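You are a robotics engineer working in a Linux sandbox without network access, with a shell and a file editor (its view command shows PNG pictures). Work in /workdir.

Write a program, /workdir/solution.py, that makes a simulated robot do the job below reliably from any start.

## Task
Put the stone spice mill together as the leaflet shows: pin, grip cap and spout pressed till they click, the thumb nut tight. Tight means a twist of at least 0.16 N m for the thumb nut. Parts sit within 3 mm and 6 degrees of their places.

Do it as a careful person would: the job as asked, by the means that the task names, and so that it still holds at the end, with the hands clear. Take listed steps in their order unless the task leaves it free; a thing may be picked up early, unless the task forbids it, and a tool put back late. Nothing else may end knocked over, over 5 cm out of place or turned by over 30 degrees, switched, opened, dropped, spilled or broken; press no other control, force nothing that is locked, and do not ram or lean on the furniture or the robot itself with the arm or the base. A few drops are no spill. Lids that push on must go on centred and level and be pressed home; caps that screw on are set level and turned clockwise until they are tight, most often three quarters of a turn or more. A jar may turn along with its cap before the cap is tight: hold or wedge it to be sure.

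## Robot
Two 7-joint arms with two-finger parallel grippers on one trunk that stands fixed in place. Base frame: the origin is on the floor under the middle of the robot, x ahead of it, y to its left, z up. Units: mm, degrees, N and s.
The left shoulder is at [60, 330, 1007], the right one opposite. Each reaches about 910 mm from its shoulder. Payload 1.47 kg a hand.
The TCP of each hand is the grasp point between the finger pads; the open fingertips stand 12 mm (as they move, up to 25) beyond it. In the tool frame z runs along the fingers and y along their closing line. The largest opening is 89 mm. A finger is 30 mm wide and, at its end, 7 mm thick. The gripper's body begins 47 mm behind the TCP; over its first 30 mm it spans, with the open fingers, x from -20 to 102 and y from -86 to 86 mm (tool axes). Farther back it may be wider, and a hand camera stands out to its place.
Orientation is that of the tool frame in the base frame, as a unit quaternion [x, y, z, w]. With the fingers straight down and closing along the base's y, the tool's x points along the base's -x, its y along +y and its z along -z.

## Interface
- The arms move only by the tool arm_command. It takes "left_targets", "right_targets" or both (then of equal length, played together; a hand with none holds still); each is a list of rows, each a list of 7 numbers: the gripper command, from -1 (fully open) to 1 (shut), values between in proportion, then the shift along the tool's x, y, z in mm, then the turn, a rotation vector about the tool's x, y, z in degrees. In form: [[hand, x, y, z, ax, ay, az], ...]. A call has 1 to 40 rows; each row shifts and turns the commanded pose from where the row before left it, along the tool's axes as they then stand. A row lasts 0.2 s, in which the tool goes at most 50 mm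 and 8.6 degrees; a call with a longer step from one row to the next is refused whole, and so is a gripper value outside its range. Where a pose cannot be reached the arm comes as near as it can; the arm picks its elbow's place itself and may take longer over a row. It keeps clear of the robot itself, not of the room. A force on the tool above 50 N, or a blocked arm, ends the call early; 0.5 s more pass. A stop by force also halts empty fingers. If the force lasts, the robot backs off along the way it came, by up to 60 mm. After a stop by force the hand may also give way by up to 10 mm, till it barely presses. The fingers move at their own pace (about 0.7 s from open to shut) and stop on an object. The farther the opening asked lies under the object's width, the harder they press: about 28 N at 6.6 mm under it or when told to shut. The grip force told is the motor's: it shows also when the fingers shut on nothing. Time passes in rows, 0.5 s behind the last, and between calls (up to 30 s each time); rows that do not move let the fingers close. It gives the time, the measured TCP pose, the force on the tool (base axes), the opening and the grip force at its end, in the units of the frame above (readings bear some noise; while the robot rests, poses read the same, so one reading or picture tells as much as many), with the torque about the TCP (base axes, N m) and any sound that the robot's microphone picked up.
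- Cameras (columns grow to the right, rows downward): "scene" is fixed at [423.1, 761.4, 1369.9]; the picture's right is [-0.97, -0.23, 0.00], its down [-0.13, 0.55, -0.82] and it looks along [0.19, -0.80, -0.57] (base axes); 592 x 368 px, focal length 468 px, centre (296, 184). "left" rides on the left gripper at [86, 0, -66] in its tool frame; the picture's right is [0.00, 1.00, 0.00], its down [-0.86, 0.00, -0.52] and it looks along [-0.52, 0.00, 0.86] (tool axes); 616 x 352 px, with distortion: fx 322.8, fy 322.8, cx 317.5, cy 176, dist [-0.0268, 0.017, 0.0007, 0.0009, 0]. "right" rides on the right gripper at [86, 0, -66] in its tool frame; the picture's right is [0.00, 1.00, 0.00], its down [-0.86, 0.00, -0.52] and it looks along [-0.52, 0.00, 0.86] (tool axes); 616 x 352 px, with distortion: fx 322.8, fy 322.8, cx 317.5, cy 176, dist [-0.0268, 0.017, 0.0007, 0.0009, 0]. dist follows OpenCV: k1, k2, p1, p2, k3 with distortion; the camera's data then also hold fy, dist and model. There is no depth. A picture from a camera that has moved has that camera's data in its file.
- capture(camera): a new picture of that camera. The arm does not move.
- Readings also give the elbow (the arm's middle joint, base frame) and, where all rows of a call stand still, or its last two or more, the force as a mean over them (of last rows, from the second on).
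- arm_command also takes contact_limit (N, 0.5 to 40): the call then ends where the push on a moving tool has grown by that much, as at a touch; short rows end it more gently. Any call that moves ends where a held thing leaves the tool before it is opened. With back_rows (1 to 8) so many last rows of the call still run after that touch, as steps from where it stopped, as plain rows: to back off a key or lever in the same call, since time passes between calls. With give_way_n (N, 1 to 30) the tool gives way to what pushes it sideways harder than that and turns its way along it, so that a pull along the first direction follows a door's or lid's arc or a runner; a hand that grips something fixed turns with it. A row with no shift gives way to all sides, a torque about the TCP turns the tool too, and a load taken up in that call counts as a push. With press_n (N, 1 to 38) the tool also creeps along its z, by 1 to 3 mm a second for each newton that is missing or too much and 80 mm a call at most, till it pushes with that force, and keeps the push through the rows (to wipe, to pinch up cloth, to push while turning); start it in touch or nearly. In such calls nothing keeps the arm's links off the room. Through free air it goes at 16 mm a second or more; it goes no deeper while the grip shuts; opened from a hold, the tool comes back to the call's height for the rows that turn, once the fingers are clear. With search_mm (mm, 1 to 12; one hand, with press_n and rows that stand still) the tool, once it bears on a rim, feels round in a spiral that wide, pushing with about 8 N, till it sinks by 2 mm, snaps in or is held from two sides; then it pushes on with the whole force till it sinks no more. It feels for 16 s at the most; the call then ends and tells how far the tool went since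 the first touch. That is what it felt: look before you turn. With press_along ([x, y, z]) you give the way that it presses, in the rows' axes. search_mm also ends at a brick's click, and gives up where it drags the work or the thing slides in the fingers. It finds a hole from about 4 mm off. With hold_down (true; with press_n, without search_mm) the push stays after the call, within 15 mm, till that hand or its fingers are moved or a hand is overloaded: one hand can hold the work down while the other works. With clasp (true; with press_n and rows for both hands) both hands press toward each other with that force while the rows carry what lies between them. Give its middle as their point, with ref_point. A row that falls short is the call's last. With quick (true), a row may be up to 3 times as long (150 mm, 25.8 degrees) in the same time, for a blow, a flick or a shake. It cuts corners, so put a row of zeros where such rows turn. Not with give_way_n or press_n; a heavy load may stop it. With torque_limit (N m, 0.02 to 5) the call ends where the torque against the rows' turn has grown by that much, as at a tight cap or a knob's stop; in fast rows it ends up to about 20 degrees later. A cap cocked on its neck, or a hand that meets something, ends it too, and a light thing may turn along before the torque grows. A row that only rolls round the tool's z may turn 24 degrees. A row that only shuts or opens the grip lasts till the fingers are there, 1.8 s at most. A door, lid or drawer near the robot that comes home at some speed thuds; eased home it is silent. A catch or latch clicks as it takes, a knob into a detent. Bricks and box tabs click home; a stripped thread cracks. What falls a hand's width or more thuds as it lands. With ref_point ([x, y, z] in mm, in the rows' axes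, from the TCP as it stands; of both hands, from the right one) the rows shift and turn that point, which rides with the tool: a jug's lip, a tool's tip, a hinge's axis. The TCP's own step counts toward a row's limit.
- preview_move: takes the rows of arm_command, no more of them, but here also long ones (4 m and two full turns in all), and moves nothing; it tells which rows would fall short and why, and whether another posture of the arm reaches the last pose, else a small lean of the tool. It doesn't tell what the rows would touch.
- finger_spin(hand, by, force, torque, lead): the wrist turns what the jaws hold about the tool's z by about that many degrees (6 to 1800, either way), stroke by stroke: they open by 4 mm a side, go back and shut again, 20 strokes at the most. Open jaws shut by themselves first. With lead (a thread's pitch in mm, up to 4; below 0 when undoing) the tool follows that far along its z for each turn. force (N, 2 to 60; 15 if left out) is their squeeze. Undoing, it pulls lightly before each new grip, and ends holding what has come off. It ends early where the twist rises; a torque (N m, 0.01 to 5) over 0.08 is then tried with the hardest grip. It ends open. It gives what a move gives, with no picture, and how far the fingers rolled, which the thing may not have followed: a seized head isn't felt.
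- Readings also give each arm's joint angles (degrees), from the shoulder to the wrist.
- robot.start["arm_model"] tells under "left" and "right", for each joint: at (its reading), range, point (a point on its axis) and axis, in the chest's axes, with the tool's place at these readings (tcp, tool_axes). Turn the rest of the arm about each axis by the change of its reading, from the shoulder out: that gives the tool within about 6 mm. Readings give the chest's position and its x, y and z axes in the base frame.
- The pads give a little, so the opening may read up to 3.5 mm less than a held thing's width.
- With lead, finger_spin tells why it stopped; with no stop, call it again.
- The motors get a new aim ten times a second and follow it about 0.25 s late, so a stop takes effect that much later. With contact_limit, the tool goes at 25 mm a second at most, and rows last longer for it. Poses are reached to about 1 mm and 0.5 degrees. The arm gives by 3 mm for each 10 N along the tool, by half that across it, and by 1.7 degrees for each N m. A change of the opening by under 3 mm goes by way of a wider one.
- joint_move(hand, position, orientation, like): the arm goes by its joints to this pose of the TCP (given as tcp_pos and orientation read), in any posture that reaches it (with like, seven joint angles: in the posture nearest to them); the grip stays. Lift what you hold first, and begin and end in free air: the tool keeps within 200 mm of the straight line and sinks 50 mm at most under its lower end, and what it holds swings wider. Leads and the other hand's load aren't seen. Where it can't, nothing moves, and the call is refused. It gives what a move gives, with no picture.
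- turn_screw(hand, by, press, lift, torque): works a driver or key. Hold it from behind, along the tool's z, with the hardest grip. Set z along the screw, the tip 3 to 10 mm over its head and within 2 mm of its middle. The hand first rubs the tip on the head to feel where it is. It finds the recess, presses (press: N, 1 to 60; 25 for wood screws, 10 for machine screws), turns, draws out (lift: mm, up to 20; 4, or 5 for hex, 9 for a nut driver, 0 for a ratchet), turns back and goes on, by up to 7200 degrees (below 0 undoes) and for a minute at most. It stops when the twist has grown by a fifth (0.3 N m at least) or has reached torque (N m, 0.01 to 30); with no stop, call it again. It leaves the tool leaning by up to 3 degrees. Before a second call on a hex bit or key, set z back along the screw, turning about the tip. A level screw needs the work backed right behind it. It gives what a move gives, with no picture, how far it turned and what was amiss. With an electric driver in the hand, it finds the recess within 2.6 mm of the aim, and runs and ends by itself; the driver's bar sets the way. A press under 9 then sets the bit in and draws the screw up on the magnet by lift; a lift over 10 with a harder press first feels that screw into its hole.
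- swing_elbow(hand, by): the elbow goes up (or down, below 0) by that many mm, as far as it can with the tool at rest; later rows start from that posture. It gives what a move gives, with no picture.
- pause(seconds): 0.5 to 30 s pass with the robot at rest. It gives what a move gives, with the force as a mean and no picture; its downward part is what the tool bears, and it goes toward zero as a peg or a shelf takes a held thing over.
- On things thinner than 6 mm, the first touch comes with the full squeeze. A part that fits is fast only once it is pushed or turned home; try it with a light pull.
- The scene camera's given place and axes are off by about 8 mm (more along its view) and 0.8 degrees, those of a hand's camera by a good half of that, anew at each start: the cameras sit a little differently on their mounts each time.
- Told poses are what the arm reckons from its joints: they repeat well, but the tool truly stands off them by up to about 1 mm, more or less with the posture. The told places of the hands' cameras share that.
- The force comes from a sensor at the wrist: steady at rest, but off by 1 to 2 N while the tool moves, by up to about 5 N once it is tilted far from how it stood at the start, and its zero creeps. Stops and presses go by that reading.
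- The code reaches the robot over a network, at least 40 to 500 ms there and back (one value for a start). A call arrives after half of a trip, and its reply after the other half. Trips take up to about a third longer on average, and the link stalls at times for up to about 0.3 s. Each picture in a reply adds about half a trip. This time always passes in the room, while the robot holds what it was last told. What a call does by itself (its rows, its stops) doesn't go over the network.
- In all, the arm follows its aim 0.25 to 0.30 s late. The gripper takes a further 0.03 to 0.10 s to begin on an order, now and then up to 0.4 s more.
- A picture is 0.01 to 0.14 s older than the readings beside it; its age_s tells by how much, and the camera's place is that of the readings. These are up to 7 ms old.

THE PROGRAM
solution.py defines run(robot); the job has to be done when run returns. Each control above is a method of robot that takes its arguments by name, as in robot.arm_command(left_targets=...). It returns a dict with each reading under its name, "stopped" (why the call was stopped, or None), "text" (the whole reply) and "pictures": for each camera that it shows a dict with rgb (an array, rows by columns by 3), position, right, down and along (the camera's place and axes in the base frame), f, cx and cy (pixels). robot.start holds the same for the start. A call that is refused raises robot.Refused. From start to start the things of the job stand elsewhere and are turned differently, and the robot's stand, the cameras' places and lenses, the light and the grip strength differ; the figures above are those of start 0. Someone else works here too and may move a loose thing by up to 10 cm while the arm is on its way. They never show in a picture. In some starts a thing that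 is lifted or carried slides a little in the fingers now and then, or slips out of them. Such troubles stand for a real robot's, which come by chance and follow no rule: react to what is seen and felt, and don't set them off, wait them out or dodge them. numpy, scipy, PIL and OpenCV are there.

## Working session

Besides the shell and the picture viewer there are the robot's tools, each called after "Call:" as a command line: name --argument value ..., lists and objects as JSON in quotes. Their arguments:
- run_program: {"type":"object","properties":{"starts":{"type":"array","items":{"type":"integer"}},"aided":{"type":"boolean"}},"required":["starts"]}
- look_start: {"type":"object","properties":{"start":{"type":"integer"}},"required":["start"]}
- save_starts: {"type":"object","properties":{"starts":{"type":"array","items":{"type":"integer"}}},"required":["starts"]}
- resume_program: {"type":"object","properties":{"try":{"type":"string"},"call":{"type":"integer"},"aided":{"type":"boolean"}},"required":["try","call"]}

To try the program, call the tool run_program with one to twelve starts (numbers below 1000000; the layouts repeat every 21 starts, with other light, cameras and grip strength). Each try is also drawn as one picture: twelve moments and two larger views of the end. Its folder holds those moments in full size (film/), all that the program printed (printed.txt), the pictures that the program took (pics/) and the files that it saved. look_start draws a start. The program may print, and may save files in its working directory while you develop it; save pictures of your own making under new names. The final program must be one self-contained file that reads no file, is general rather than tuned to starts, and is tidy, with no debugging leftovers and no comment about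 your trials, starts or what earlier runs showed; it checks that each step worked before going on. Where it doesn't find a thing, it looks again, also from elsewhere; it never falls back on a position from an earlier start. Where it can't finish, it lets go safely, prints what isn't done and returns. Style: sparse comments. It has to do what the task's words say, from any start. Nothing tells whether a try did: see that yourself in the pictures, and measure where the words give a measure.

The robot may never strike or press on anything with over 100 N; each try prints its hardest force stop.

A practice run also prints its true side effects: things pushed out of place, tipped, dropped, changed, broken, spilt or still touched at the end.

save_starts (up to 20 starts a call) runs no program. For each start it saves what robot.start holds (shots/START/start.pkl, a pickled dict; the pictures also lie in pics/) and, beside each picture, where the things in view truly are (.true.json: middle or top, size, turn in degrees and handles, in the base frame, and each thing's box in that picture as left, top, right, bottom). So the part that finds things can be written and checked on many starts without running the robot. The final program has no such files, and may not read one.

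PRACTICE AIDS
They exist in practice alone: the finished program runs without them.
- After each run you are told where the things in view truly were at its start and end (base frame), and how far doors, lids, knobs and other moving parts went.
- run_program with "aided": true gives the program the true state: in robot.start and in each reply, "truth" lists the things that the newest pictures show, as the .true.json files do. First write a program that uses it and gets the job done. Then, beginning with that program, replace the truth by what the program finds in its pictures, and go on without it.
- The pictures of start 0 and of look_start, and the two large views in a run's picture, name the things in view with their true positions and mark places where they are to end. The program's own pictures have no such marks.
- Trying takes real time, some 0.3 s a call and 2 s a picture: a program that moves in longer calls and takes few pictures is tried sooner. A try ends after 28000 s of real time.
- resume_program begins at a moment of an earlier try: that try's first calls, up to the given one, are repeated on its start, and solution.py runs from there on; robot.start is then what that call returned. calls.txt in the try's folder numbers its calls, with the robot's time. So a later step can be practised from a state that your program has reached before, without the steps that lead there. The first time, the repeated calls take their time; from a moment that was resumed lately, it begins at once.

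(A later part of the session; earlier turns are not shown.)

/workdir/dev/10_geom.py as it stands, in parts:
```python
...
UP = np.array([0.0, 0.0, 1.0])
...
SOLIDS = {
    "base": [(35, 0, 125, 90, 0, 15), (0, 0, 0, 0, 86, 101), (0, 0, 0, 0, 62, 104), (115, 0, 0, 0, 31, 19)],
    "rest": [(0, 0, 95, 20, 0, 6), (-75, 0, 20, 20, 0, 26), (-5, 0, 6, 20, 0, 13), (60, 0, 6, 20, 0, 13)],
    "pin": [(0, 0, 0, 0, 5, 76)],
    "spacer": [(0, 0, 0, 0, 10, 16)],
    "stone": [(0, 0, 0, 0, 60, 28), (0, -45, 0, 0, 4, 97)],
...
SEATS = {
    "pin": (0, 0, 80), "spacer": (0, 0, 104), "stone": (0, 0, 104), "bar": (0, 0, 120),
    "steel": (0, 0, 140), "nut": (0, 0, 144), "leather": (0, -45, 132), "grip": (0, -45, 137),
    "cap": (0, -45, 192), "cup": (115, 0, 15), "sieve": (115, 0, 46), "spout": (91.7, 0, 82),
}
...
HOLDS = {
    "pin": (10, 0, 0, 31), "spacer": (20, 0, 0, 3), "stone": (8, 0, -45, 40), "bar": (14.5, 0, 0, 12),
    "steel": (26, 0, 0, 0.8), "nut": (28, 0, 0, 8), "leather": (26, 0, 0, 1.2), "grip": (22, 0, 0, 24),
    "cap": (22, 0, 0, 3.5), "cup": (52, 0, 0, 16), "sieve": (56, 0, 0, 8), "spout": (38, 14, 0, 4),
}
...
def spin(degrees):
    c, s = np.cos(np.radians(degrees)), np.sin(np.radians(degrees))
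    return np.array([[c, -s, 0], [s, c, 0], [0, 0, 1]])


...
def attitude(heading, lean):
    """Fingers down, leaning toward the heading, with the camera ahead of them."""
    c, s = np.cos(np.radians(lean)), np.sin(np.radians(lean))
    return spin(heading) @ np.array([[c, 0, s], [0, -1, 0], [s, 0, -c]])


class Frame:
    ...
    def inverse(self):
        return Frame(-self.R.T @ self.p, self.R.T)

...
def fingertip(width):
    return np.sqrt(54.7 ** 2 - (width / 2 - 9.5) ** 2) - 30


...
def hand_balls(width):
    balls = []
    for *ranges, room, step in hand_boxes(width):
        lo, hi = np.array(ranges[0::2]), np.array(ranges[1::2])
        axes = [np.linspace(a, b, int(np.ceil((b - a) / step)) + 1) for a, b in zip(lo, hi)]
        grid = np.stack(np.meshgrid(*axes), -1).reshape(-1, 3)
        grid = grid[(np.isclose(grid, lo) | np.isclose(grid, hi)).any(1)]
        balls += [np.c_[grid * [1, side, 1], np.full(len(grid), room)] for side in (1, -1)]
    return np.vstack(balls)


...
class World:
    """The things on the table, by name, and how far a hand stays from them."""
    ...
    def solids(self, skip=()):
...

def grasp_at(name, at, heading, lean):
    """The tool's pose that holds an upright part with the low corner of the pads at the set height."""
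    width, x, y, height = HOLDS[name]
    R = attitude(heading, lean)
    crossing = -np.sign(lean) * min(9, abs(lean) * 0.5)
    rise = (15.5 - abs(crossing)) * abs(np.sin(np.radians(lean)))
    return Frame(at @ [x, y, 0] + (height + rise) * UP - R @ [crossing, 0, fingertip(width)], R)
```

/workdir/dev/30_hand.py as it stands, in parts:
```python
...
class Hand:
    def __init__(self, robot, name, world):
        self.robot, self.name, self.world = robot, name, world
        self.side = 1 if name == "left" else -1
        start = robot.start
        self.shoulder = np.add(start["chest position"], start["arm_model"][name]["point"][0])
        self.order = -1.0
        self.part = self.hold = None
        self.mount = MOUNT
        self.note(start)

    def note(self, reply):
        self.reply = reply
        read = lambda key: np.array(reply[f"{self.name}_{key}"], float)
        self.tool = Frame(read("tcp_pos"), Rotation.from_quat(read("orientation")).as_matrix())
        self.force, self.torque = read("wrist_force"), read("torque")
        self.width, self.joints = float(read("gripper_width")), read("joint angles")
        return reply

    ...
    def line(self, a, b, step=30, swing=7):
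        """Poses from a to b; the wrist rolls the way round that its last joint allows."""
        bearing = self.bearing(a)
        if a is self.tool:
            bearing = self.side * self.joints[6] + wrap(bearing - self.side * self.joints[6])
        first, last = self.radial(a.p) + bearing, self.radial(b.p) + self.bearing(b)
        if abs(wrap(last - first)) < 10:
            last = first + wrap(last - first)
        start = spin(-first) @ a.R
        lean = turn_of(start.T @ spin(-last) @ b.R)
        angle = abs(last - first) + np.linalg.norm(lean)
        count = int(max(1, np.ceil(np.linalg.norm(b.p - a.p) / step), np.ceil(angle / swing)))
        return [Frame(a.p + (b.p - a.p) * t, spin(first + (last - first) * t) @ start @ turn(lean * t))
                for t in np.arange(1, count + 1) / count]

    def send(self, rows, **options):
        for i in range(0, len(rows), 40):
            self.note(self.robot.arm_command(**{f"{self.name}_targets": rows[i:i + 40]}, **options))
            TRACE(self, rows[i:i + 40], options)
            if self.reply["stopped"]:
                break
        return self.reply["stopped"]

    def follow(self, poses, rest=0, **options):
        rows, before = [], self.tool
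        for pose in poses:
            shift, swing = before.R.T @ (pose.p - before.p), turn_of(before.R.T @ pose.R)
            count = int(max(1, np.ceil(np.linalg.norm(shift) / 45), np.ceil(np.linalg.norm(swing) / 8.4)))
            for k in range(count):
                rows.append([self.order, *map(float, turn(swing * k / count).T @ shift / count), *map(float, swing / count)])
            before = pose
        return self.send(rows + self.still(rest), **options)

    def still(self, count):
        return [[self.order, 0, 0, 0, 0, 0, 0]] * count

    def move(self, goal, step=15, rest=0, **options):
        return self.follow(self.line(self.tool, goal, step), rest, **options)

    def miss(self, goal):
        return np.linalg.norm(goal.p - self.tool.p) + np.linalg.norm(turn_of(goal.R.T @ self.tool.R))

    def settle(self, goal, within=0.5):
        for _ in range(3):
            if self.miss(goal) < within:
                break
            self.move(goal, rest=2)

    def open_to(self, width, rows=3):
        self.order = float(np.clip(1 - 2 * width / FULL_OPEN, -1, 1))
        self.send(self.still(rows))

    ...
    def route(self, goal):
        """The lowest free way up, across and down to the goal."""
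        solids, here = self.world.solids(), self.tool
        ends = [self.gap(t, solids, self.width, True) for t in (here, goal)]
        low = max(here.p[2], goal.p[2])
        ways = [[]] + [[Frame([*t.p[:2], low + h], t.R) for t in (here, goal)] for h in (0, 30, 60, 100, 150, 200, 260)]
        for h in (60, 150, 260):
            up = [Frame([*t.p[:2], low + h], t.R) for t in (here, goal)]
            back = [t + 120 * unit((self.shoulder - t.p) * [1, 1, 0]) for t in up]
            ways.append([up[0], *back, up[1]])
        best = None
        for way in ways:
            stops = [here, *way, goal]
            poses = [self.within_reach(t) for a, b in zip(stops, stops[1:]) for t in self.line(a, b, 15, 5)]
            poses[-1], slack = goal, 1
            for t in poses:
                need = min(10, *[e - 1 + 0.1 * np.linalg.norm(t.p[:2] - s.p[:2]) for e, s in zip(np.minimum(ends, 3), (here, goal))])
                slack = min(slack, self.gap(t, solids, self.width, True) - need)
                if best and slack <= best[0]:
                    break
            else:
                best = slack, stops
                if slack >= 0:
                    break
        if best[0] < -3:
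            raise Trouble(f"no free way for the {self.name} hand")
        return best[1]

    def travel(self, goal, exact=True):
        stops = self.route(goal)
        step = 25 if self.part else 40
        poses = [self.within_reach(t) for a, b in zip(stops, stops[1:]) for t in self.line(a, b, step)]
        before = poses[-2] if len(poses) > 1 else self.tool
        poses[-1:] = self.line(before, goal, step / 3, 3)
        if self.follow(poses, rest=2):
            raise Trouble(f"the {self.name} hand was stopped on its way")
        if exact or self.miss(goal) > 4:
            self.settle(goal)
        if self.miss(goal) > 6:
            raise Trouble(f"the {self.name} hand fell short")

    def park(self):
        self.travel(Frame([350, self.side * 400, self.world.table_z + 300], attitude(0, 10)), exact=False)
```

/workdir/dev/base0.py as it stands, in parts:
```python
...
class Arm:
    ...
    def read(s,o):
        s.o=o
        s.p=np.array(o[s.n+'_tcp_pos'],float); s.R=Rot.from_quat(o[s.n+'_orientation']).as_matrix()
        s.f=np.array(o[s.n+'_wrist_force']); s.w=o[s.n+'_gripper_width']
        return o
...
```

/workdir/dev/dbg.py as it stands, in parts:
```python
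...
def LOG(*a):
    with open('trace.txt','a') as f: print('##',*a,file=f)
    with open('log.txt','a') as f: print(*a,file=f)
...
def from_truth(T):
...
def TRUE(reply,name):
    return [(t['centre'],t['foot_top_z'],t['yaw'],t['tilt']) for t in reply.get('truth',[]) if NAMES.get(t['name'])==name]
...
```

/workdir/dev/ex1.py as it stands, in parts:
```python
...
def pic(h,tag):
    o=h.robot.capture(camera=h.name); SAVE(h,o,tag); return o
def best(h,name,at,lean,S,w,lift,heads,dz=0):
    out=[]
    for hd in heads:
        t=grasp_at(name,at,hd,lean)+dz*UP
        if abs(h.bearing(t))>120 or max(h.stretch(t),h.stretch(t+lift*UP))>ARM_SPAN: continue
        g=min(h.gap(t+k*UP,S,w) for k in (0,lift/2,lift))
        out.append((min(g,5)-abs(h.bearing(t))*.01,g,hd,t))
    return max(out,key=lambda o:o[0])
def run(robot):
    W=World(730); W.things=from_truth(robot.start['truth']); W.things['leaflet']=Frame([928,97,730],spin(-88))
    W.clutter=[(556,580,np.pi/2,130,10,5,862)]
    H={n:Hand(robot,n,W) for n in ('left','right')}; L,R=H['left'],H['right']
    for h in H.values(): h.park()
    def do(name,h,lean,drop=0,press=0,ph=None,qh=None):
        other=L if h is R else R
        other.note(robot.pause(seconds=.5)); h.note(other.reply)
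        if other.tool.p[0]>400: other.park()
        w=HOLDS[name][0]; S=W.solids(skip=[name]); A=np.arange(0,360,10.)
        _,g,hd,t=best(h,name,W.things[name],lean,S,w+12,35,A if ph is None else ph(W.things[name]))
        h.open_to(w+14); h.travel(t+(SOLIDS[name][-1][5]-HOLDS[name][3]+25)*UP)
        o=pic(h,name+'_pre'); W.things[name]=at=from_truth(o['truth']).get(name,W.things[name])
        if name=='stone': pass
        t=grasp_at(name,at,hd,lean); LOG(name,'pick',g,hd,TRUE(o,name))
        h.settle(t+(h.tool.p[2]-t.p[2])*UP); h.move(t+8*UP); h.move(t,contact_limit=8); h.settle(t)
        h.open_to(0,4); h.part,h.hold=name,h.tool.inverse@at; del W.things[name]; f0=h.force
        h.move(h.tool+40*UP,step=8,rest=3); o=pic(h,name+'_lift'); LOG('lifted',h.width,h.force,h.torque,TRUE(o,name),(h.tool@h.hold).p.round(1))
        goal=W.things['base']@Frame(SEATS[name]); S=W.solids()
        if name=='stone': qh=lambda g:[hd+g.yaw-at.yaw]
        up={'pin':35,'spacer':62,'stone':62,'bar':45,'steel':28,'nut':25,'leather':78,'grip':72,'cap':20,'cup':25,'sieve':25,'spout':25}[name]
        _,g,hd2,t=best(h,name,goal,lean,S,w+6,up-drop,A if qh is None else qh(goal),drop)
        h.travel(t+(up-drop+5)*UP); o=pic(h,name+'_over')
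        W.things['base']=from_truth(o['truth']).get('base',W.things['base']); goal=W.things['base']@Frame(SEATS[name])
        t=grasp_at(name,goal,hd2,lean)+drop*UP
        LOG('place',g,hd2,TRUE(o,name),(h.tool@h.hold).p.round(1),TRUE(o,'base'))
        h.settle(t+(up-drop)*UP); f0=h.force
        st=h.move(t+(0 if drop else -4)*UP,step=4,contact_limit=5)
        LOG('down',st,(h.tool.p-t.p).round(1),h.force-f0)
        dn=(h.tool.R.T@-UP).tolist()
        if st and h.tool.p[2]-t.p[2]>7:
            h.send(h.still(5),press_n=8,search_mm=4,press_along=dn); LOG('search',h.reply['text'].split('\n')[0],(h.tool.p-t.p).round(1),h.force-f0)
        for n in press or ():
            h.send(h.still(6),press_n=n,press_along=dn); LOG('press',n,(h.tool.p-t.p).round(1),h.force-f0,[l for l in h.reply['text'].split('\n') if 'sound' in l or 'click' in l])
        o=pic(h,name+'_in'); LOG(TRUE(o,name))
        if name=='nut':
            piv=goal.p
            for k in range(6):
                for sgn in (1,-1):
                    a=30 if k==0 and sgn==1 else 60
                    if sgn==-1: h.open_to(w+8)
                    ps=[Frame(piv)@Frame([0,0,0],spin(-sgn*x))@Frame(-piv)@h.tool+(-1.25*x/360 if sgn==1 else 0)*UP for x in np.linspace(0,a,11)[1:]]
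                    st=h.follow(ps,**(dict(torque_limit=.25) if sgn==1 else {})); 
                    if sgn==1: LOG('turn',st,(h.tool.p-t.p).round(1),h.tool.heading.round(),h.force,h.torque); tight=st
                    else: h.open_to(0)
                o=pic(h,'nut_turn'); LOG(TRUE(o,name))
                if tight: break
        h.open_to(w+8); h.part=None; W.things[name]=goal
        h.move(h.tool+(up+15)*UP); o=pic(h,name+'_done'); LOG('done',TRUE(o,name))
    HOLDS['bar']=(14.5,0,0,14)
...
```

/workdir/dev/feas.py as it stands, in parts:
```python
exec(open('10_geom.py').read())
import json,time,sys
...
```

View /tmp/m.png

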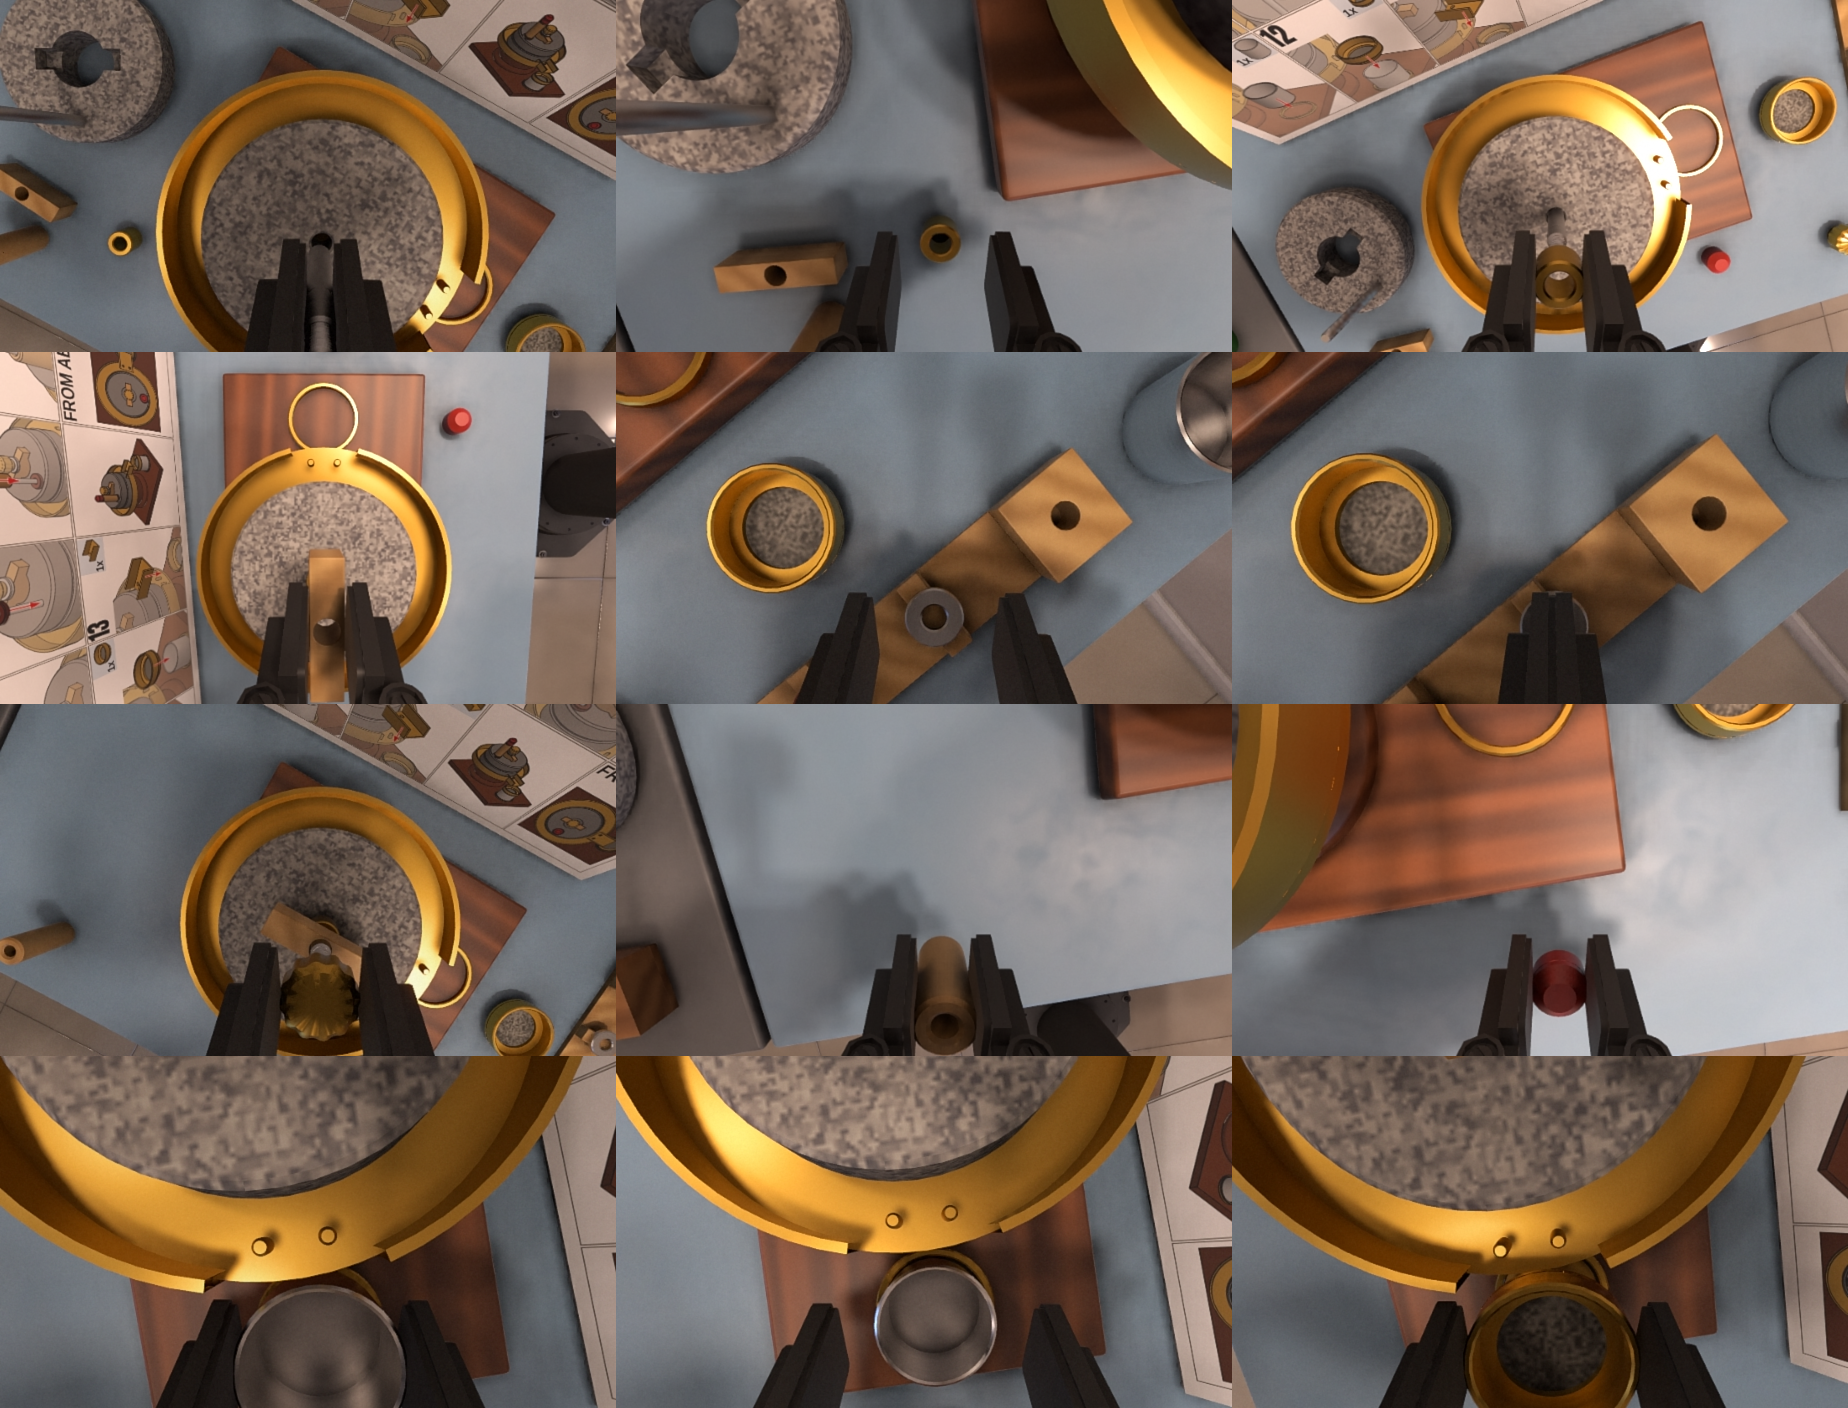

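```bash
cd /workdir/dev; python3 - <<'E'
s=open('30_hand.py').read()
s=s.replace("""        self.note(start)
""","""        self.note(start)
        self.aim = self.tool
""")
s=s.replace("""        rows, before = [], self.tool
""","""        rows, before = [], self.aim
""")
s=s.replace("""        return self.send(rows + self.still(rest), **options)
""","""        self.aim = before
        return self.send(rows + self.still(rest), **options)
""")
s=s.replace("""                break
        return self.reply["stopped"]
""","""                break
        if self.reply["stopped"] or "press_n" in options or self.miss(self.aim) > 2:
            self.aim = self.tool
        return self.reply["stopped"]
""")
s=s.replace("self.line(self.tool, goal, step), rest","self.line(self.aim, goal, step), rest")
s=s.replace("if a is self.tool:","if a is self.aim:").replace("self.world.solids(), self.tool","self.world.solids(), self.aim").replace("if len(poses) > 1 else self.tool","if len(poses) > 1 else self.aim")
s=s.replace("def settle(self, goal, within=0.5):\n        for _ in range(3):","def settle(self, goal, within=2):\n        for _ in range(2):")
s=s.replace("        if exact or self.miss(goal) > 4:\n            self.settle(goal)\n","        self.settle(goal)\n").replace("def travel(self, goal, exact=True)","def travel(self, goal)").replace(", exact=False","")
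open('30_hand.py','w').write(s)
s=open('10_geom.py').read()
i=s.index('def grasp_at')
s=s[:i]+'''def grasp_at(name, at, heading, lean, height=None):
    """The tool's pose that holds an upright part, with the pads' lowest point at a height over its foot."""
    width, x, y, usual = HOLDS[name]
    R = attitude(heading, lean)
    corner = R @ [-12, 0, fingertip(width) - 3.5] - 3.5 * UP
    ahead = np.interp(lean, [0, 5, 10, 20, 45], [12, 11, 6, 3, 1.5]) * spin(heading)[:, 0]
    return Frame(at @ [x, y, 0] + (usual if height is None else height) * UP - ahead - corner, R)
'''
s=s.replace('"pin": (0, 0, 80)','"pin": (0, 0, 82)').replace('(115, 0, 15)','(114, 0, 15)').replace('(115, 0, 46)','(114, 0, 46)').replace('(115, 0, 0, 0, 31, 19)','(114, 0, 0, 0, 31, 19)')
s=s.replace("""        balls += [np.c_[grid""","""        if room == 0:
            grid[(abs(grid[:, 0]) > 15) & (grid[:, 2] > hi[2] - 1)] *= [0.93, 1, (hi[2] - 1.1) / hi[2]]
        balls += [np.c_[grid""")
open('10_geom.py','w').write(s)
E
python3 - <<'E'
s=open('/workdir/dev/ex1.py').read()
head=s[:s.index('def run(robot)')]
open('/workdir/dev/exh.py','w').write(head+'''
A=np.arange(0,360,10.)
ax=lambda f:[f.yaw,f.yaw+180]
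def ex(h): return [l[:90] for l in h.reply['text'].split('\\n') if not l.startswith(('time_s','left','right','chest'))]
def setup(robot):
    W=World(730); W.things=from_truth(robot.start['truth'])
    if 'rest' not in W.things: W.things['rest']=W.things['pin']@Frame([75,0,-5])
    W.things['leaflet']=Frame(W.things['base'].p+[226,20,0],spin(-90))
    H={n:Hand(robot,n,W) for n in ('left','right')}
    for h in H.values(): h.park()
    return W,H['left'],H['right']
def pick(h,name,lean,heads=None,touch=False,height=None):
    W=h.world; w=HOLDS[name][0]; S=W.solids(skip=[name])
    _,g,hd,t=best(h,name,W.things[name],lean,S,w+12,35,A if heads is None else heads(W.things[name]))
    h.order=1-2*(w+14)/89; h.travel(t+(SOLIDS[name][-1][5]-HOLDS[name][3]+20)*UP)
    o=pic(h,name+'_pre'); tr=from_truth(o['truth']); W.things[name]=at=tr.get(name,W.things[name]); W.things['base']=tr.get('base',W.things['base'])
    t=grasp_at(name,at,hd,lean,height); LOG(name,'pick',round(g,1),hd,lean,TRUE(o,name))
    h.follow([t+(h.aim.p[2]-t.p[2])*UP]+h.line(t+(h.aim.p[2]-t.p[2])*UP,t+(5 if touch else 0)*UP,15))
    if touch:
        st=h.follow([t+(5-k*1.0)*UP for k in range(1,9)],contact_limit=3); LOG('touch',bool(st),(h.tool.p-t.p).round(1),h.force)
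        h.move(h.tool+0.4*UP)
    h.open_to(0,4); h.part,h.hold=name,h.tool.inverse@at; del W.things[name]; LOG('shut',h.width,(h.tool.p-t.p).round(1),h.force)
    h.move(h.aim+30*UP,step=6,rest=2); o=pic(h,name+'_lift'); LOG('lifted',h.width,h.force,h.torque,TRUE(o,name),(h.tool@h.hold).p.round(1),ex(h))
    return hd
def place(h,name,lean,up,heads=None,drop=0,press=(),release=True):
    W=h.world; w=HOLDS[name][0]
    goal=W.things['base']@Frame(SEATS[name]); S=W.solids()
    _,g,hd2,t=best(h,name,goal,lean,S,w+6,up-drop,A if heads is None else heads(goal),drop)
    h.travel(t+(up-drop+5)*UP); o=pic(h,name+'_over')
    W.things['base']=from_truth(o['truth']).get('base',W.things['base']); goal=W.things['base']@Frame(SEATS[name])
    t=grasp_at(name,goal,hd2,lean)+drop*UP; t=t+(goal.p-(t@h.hold).p)*[1,1,0]
    LOG('place',round(g,1),hd2,TRUE(o,name),(h.tool@h.hold).p.round(1),TRUE(o,'base'))
    h.move(t+(up-drop)*UP); f0=h.force
    st=h.move(t+(0 if drop else -3)*UP,step=4,contact_limit=5)
    LOG('down',((h.tool@h.hold).p-goal.p).round(1),h.force-f0,ex(h))
    dn=(h.tool.R.T@-UP).tolist()
    if st and h.tool.p[2]-t.p[2]>4 and name!='nut':
        h.send(h.still(5),press_n=8,search_mm=3,press_along=dn); LOG('search',((h.tool@h.hold).p-goal.p).round(1),h.force-f0,ex(h))
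    for n in press:
        if 'snap' in h.reply['text']: break
        h.send(h.still(6),press_n=n,press_along=dn); LOG('press',n,((h.tool@h.hold).p-goal.p).round(1),h.force-f0,ex(h))
    o=pic(h,name+'_in'); LOG('in',TRUE(o,name))
    if release:
        h.open_to(w+8); h.part=None; W.things[name]=goal
        h.move(h.aim+(up+15)*UP,rest=2); o=pic(h,name+'_done'); LOG('done',TRUE(o,name),ex(h))
''')
E
cat > ex2.py <<'E'
def run(robot):
    W,L,R=setup(robot); by=W.things['base'].p[1]
    if abs(W.things['stone'].p[1]-286)<2:
        for lean,off,ht in ((0,0,36),(20,0,36),(35,0,36),(10,15,36),(10,0,58)):
            hd=pick(L,'stone',lean,lambda f:[f.yaw+off],height=ht)
            L.note(robot.pause(seconds=5)); o=pic(L,'stone_held'); LOG('held',L.width,TRUE(o,'stone'))
            L.move(L.aim-36*UP,step=5,contact_limit=9); L.open_to(20); L.part=None
            o=pic(L,'stone_set'); W.things['stone']=from_truth(o['truth'])['stone']; LOG('set',TRUE(o,'stone'))
            L.move(L.aim+75*UP)
    elif by>0:
        HOLDS['steel']=(26,0,0,.3); HOLDS['leather']=(26,0,0,.3)
        for n,lean in (('steel',30),('leather',25)):
            pick(R,n,lean,touch=True)
            R.move(R.aim-29*UP); R.open_to(36); R.part=None; R.move(R.aim+40*UP)
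            W.things[n]=from_truth(pic(R,n+'_set')['truth'])[n]
        pick(R,'cup',30); place(R,'cup',30,25)
        pick(R,'sieve',20); place(R,'sieve',20,25,press=(4,))
        hd=pick(R,'spout',15,lambda f:[f.yaw+180]); place(R,'spout',15,25,lambda f:[f.yaw+180],press=(6,10,15,20))
    else:
        pick(R,'pin',15); place(R,'pin',15,35,press=(8,))
        pick(R,'nut',0); place(R,'nut',0,25,press=(3,),release=False)
        for k in range(3):
            R.note(robot.finger_spin(hand='right',by=1800,force=15,torque=0.22,lead=1.25)); R.aim=R.tool
            o=pic(R,'spin'); LOG('spin',R.reply['time_s'],R.tool.p,R.tool.heading,R.torque,TRUE(o,'nut'),[l for l in R.reply['text'].split('\n') if not l.startswith(('time_s','left','right_','chest'))])
            if R.reply['stopped']: break
E
cat 10_geom.py 30_hand.py dbg.py exh.py ex2.py > ../solution.py
```

```text
(no output)
```

Call:
run_program --starts '[0,12,11]' --aided true

```text
start 0: the program crashed; ended at 35 s after 10 calls; force stops 0; side effects: chakki runner is still touched; picture: runs/009_start0/film.png
truly, at the start (base frame, mm): spice mill base middle [702.0, 44.0, 782.0], turned -90.0 degrees; top millstone middle [710.0, 286.0, 778.0], turned -61.0 degrees; brass spacer middle [597.0, 203.0, 738.0], turned -29.0 degrees; drive bar middle [597.0, 285.0, 740.0], turned -95.0 degrees; steel washer middle [720.0, -215.0, 745.0], turned -90.0 degrees; leather washer middle [655.0, -215.0, 745.0], turned -90.0 degrees; mill grip middle [557.0, 272.0, 757.0], turned -90.0 degrees; flour cup middle [866.0, -224.0, 748.0], turned 73.0 degrees; flour sieve middle [691.0, -140.0, 740.0], turned -67.0 degrees; pivot pin middle [790.0, -215.0, 773.0], turned 180.0 degrees; thumb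 nut middle [559.0, -160.0, 739.0], turned -78.0 degrees; grip cap middle [579.0, -41.0, 739.0], turned -124.0 degrees; flour spout middle [574.0, -238.0, 739.0], turned 33.0 degrees; kulfi stick middle [556.0, 464.0, 798.0], turned -90.0 degrees; parts rest middle [715.0, -215.0, 743.0], turned 180.0 degrees; kulfi stick middle [556.0, 500.0, 798.0], turned -90.0 degrees
truly, at the end (base frame, mm): spice mill base middle [702.0, 44.0, 782.0], turned -90.0 degrees; top millstone middle [709.0, 285.0, 808.0], turned -61.0 degrees; brass spacer middle [597.0, 203.0, 738.0], turned -29.0 degrees; drive bar middle [597.0, 285.0, 740.0], turned -95.0 degrees; mill grip middle [557.0, 272.0, 757.0], turned -90.0 degrees; thumb nut middle [559.0, -160.0, 739.0], turned -78.0 degrees; grip cap middle [579.0, -41.0, 739.0], turned -124.0 degrees; flour spout middle [574.0, -238.0, 739.0], turned 33.0 degrees; green mould lid middle [665.0, 475.0, 739.0], turned 180.0 degrees; green mould lid middle [747.0, 475.0, 739.0], turned 180.0 degrees; spice mill leaflet middle [928.0, 97.0, 863.0], turned -88.0 degrees
Traceback (most recent call last):
  File "solution.py", line 460, in run
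    L.move(L.aim-36*UP,step=5,contact_limit=9); L.open_to(20); L.part=None
           ~~~~~^~~~~~
TypeError: unsupported operand type(s) for -: 'Frame' and 'float'

start 12: the program crashed; ended at 26 s after 10 calls; force stops 0; side effects: chakki washer is still touched; picture: runs/009_start12/film.png
truly, at the start (base frame, mm): spice mill base middle [699.0, 44.0, 782.0], turned -92.0 degrees; top millstone middle [709.0, 260.0, 778.0], turned -87.0 degrees; brass spacer middle [539.0, 148.0, 738.0], turned 146.0 degrees; drive bar middle [527.0, 336.0, 740.0], turned 101.0 degrees; steel washer middle [750.0, -223.0, 745.0], turned -85.0 degrees; leather washer middle [685.0, -228.0, 745.0], turned -85.0 degrees; mill grip middle [601.0, 237.0, 757.0], turned -104.0 degrees; flour cup middle [771.0, -138.0, 748.0], turned -17.0 degrees; flour sieve middle [670.0, -150.0, 740.0], turned -90.0 degrees; pivot pin middle [820.0, -217.0, 773.0], turned -175.0 degrees; thumb nut middle [543.0, 99.0, 739.0], turned -158.0 degrees; grip cap middle [546.0, -25.0, 739.0], turned 66.0 degrees; flour spout middle [587.0, -140.0, 739.0], turned 144.0 degrees; kulfi stick middle [556.0, 464.0, 798.0], turned -90.0 degrees; kulfi stick middle [556.0, 500.0, 798.0], turned -90.0 degrees; kulfi stick middle [556.0, 536.0, 798.0], turned -90.0 degrees
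truly, at the end (base frame, mm): spice mill base middle [699.0, 44.0, 782.0], turned -92.0 degrees; top millstone middle [709.0, 260.0, 778.0], turned -87.0 degrees; brass spacer middle [539.0, 148.0, 738.0], turned 146.0 degrees; drive bar middle [527.0, 336.0, 740.0], turned 101.0 degrees; steel washer middle [751.0, -224.0, 775.0], turned -86.0 degrees; leather washer middle [685.0, -228.0, 745.0], turned -85.0 degrees; mill grip middle [601.0, 237.0, 757.0], turned -104.0 degrees; flour cup middle [771.0, -138.0, 748.0], turned -17.0 degrees; flour sieve middle [670.0, -150.0, 740.0], turned -90.0 degrees; pivot pin middle [820.0, -217.0, 773.0], turned -175.0 degrees; thumb nut middle [543.0, 99.0, 739.0], turned -158.0 degrees; grip cap middle [546.0, -25.0, 739.0], turned 66.0 degrees; flour spout middle [587.0, -140.0, 739.0], turned 144.0 degrees; parts rest middle [745.0, -223.0, 743.0], turned -175.0 degrees; kulfi stick middle [556.0, 464.0, 798.0], turned -90.0 degrees; spice mill leaflet middle [928.0, 48.0, 863.0], turned -89.0 degrees
Traceback (most recent call last):
  File "solution.py", line 467, in run
    R.move(R.aim-29*UP); R.open_to(36); R.part=None; R.move(R.aim+40*UP)
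           ~~~~~^~~~~~
TypeError: unsupported operand type(s) for -: 'Frame' and 'float'

start 11: the program crashed; ended at 54 s after 24 calls; force stops 0; side effects: chakki nut is still touched; picture: runs/009_start11/film.png
truly, at the start (base frame, mm): spice mill base middle [702.0, -108.0, 782.0], turned -92.0 degrees; top millstone middle [721.0, 136.0, 778.0], turned -61.0 degrees; brass spacer middle [594.0, 197.0, 738.0], turned 120.0 degrees; drive bar middle [572.0, 107.0, 740.0], turned 131.0 degrees; steel washer middle [737.0, -351.0, 745.0], turned -101.0 degrees; leather washer middle [673.0, -339.0, 745.0], turned -101.0 degrees; mill grip middle [580.0, 41.0, 757.0], turned -85.0 degrees; flour cup middle [543.0, -98.0, 748.0], turned -116.0 degrees; flour sieve middle [561.0, -386.0, 740.0], turned -101.0 degrees; pivot pin middle [806.0, -364.0, 773.0], turned 169.0 degrees; thumb nut middle [704.0, -277.0, 739.0], turned -175.0 degrees; grip cap middle [525.0, 196.0, 739.0], turned 17.0 degrees; flour spout middle [568.0, -295.0, 739.0], turned 9.0 degrees; kulfi stick middle [556.0, 314.0, 798.0], turned -90.0 degrees; kulfi stick middle [556.0, 350.0, 798.0], turned -90.0 degrees
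truly, at the end (base frame, mm): spice mill base middle [702.0, -108.0, 782.0], turned -92.0 degrees; top millstone middle [721.0, 136.0, 778.0], turned -61.0 degrees; brass spacer middle [594.0, 197.0, 738.0], turned 120.0 degrees; drive bar middle [572.0, 107.0, 740.0], turned 131.0 degrees; steel washer middle [737.0, -351.0, 745.0], turned -101.0 degrees; leather washer middle [673.0, -339.0, 745.0], turned -101.0 degrees; mill grip middle [580.0, 41.0, 757.0], turned -85.0 degrees; flour cup middle [543.0, -98.0, 748.0], turned -116.0 degrees; flour sieve middle [561.0, -386.0, 740.0], turned -101.0 degrees; pivot pin middle [703.0, -73.0, 850.0], turned -176.0 degrees; thumb nut middle [704.0, -278.0, 770.0], turned -175.0 degrees; grip cap middle [525.0, 196.0, 739.0], turned 17.0 degrees; flour spout middle [568.0, -295.0, 739.0], turned 9.0 degrees; parts rest middle [732.0, -350.0, 743.0], turned 169.0 degrees; kulfi stick middle [556.0, 386.0, 798.0], turned -90.0 degrees; kulfi stick middle [556.0, 422.0, 798.0], turned -90.0 degrees
Traceback (most recent call last):
  File "solution.py", line 474, in run
    pick(R,'nut',0); place(R,'nut',0,25,press=(3,),release=False)
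                     ~~~~~^^^^^^^^^^^^^^^^^^^^^^^^^^^^^^^^^^^^^^^
  File "solution.py", line 436, in place
    _,g,hd2,t=best(h,name,goal,lean,S,w+6,up-drop,A if heads is None else heads(goal),drop)
              ~~~~^^^^^^^^^^^^^^^^^^^^^^^^^^^^^^^^^^^^^^^^^^^^^^^^^^^^^^^^^^^^^^^^^^^^^^^^^
  File "solution.py", line 408, in best
    return max(out,key=lambda o:o[0])
ValueError: max() iterable argument is empty
```

```bash
cd /workdir; ls; ls -la dev; ls -la runs | tail -20; for d in runs/009_start*; do echo $d; ls -la --time-style=full-iso $d | head -30; done
```

```text
dev
pics
runs
shots
solution.py
start0
tab.py
total 92
drwxr-xr-x 2 agent agent 4096 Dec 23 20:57 .
drwxr-xr-x 7 agent agent 4096 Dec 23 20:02 ..
-rw-r--r-- 1 agent agent 8621 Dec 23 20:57 10_geom.py
-rw-r--r-- 1 agent agent 6402 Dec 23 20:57 30_hand.py
-rw-r--r-- 1 agent agent 2217 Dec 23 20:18 base0.py
-rw-r--r-- 1 agent agent  861 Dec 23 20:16 c1.py
-rw-r--r-- 1 agent agent  602 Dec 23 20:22 c2.py
-rw-r--r-- 1 agent agent 2784 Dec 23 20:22 c3.py
-rw-r--r-- 1 agent agent  336 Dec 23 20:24 c4.py
-rw-r--r-- 1 agent agent  501 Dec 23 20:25 c5.py
-rw-r--r-- 1 agent agent 1715 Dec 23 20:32 dbg.py
-rw-r--r-- 1 agent agent 4373 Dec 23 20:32 ex1.py
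-rw-r--r-- 1 agent agent 1638 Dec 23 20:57 ex2.py
-rw-r--r-- 1 agent agent 3567 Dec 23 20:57 exh.py
-rw-r--r-- 1 agent agent 2615 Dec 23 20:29 feas.py
-rw-r--r-- 1 agent agent 1107 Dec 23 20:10 k1.py
-rw-r--r-- 1 agent agent  706 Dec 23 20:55 mont.py
-rw-r--r-- 1 agent agent 2784 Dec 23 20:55 off.py
-rw-r--r-- 1 agent agent 2845 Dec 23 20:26 prof.py
total 44
drwxr-xr-x 11 agent agent 4096 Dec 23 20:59 .
drwxr-xr-x  7 agent agent 4096 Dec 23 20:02 ..
drwxr-xr-x  3 agent agent 4096 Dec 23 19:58 002_start1
drwxr-xr-x  4 agent agent 4096 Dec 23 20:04 004_start0
drwxr-xr-x  4 agent agent 4096 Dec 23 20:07 005_start0
drwxr-xr-x  4 agent agent 4096 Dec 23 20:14 006_start0
drwxr-xr-x  4 agent agent 4096 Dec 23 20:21 007_start0
drwxr-xr-x  4 agent agent 4096 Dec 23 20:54 008_start0
drwxr-xr-x  4 agent agent 4096 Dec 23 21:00 009_start0
drwxr-xr-x  4 agent agent 4096 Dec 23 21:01 009_start11
drwxr-xr-x  4 agent agent 4096 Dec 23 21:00 009_start12
runs/009_start0
total 2036
drwxr-xr-x  4 agent agent    4096 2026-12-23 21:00:24.545353209 +0000 .
drwxr-xr-x 11 agent agent    4096 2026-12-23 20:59:19.457350464 +0000 ..
-rw-r--r--  1 agent agent  276347 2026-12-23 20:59:39.492639843 +0000 000_stone_pre.pkl
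-rw-r--r--  1 agent agent  272108 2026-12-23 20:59:50.747479433 +0000 001_stone_lift.pkl
-rw-r--r--  1 agent agent  276442 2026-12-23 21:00:00.945638737 +0000 002_stone_held.pkl
-rw-r--r--  1 agent agent     192 1970-01-01 00:00:00.000000000 +0000 calls.txt
drwxr-xr-x  2 agent agent    4096 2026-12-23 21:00:24.529353208 +0000 film
-rw-r--r--  1 agent agent 1192154 1970-01-01 00:00:00.000000000 +0000 film.png
-rw-r--r--  1 agent agent     300 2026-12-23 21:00:00.945638737 +0000 log.txt
drwxr-xr-x  2 agent agent    4096 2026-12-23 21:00:00.918979028 +0000 pics
-rw-r--r--  1 agent agent     455 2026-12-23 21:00:00.945638737 +0000 printed.txt
-rw-r--r--  1 agent agent   21943 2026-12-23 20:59:19.463271837 +0000 solution.py
-rw-r--r--  1 agent agent    1074 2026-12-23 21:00:00.945638737 +0000 trace.txt
runs/009_start11
total 3272
drwxr-xr-x  4 agent agent    4096 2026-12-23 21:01:02.253354799 +0000 .
drwxr-xr-x 11 agent agent    4096 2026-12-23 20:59:19.457350464 +0000 ..
-rw-r--r--  1 agent agent  243728 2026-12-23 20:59:39.907598860 +0000 000_pin_pre.pkl
-rw-r--r--  1 agent agent  227148 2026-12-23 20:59:48.639536555 +0000 001_pin_lift.pkl
-rw-r--r--  1 agent agent  313785 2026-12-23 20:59:57.436873588 +0000 002_pin_over.pkl
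-rw-r--r--  1 agent agent  313989 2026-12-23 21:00:18.277770804 +0000 003_pin_in.pkl
-rw-r--r--  1 agent agent  313238 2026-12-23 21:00:23.611395889 +0000 004_pin_done.pkl
-rw-r--r--  1 agent agent  242750 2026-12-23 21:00:29.040320652 +0000 005_nut_pre.pkl
-rw-r--r--  1 agent agent  246710 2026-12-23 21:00:37.973353775 +0000 006_nut_lift.pkl
-rw-r--r--  1 agent agent     490 1970-01-01 00:00:00.000000000 +0000 calls.txt
drwxr-xr-x  2 agent agent    4096 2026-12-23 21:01:02.241354799 +0000 film
-rw-r--r--  1 agent agent 1375261 1970-01-01 00:00:00.000000000 +0000 film.png
-rw-r--r--  1 agent agent    1132 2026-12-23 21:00:37.973353775 +0000 log.txt
drwxr-xr-x  2 agent agent    4096 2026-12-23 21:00:37.954469398 +0000 pics
-rw-r--r--  1 agent agent     771 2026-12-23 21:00:37.977353776 +0000 printed.txt
-rw-r--r--  1 agent agent   21943 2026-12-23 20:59:19.305909874 +0000 solution.py
-rw-r--r--  1 agent agent    3939 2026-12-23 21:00:37.973353775 +0000 trace.txt
runs/009_start12
total 1736
drwxr-xr-x  4 agent agent    4096 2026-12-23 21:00:11.465352657 +0000 .
drwxr-xr-x 11 agent agent    4096 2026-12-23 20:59:19.457350464 +0000 ..
-rw-r--r--  1 agent agent  284838 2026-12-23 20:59:38.369351261 +0000 000_steel_pre.pkl
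-rw-r--r--  1 agent agent  281974 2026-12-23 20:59:49.392283834 +0000 001_steel_lift.pkl
-rw-r--r--  1 agent agent     202 1970-01-01 00:00:00.000000000 +0000 calls.txt
drwxr-xr-x  2 agent agent    4096 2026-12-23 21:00:11.453352657 +0000 film
-rw-r--r--  1 agent agent 1150882 1970-01-01 00:00:00.000000000 +0000 film.png
-rw-r--r--  1 agent agent     288 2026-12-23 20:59:49.392283834 +0000 log.txt
drwxr-xr-x  2 agent agent    4096 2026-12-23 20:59:49.374292321 +0000 pics
-rw-r--r--  1 agent agent     453 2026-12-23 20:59:49.393351726 +0000 printed.txt
-rw-r--r--  1 agent agent   21943 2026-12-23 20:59:19.385553941 +0000 solution.py
-rw-r--r--  1 agent agent    1357 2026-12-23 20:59:49.392283834 +0000 trace.txt
```

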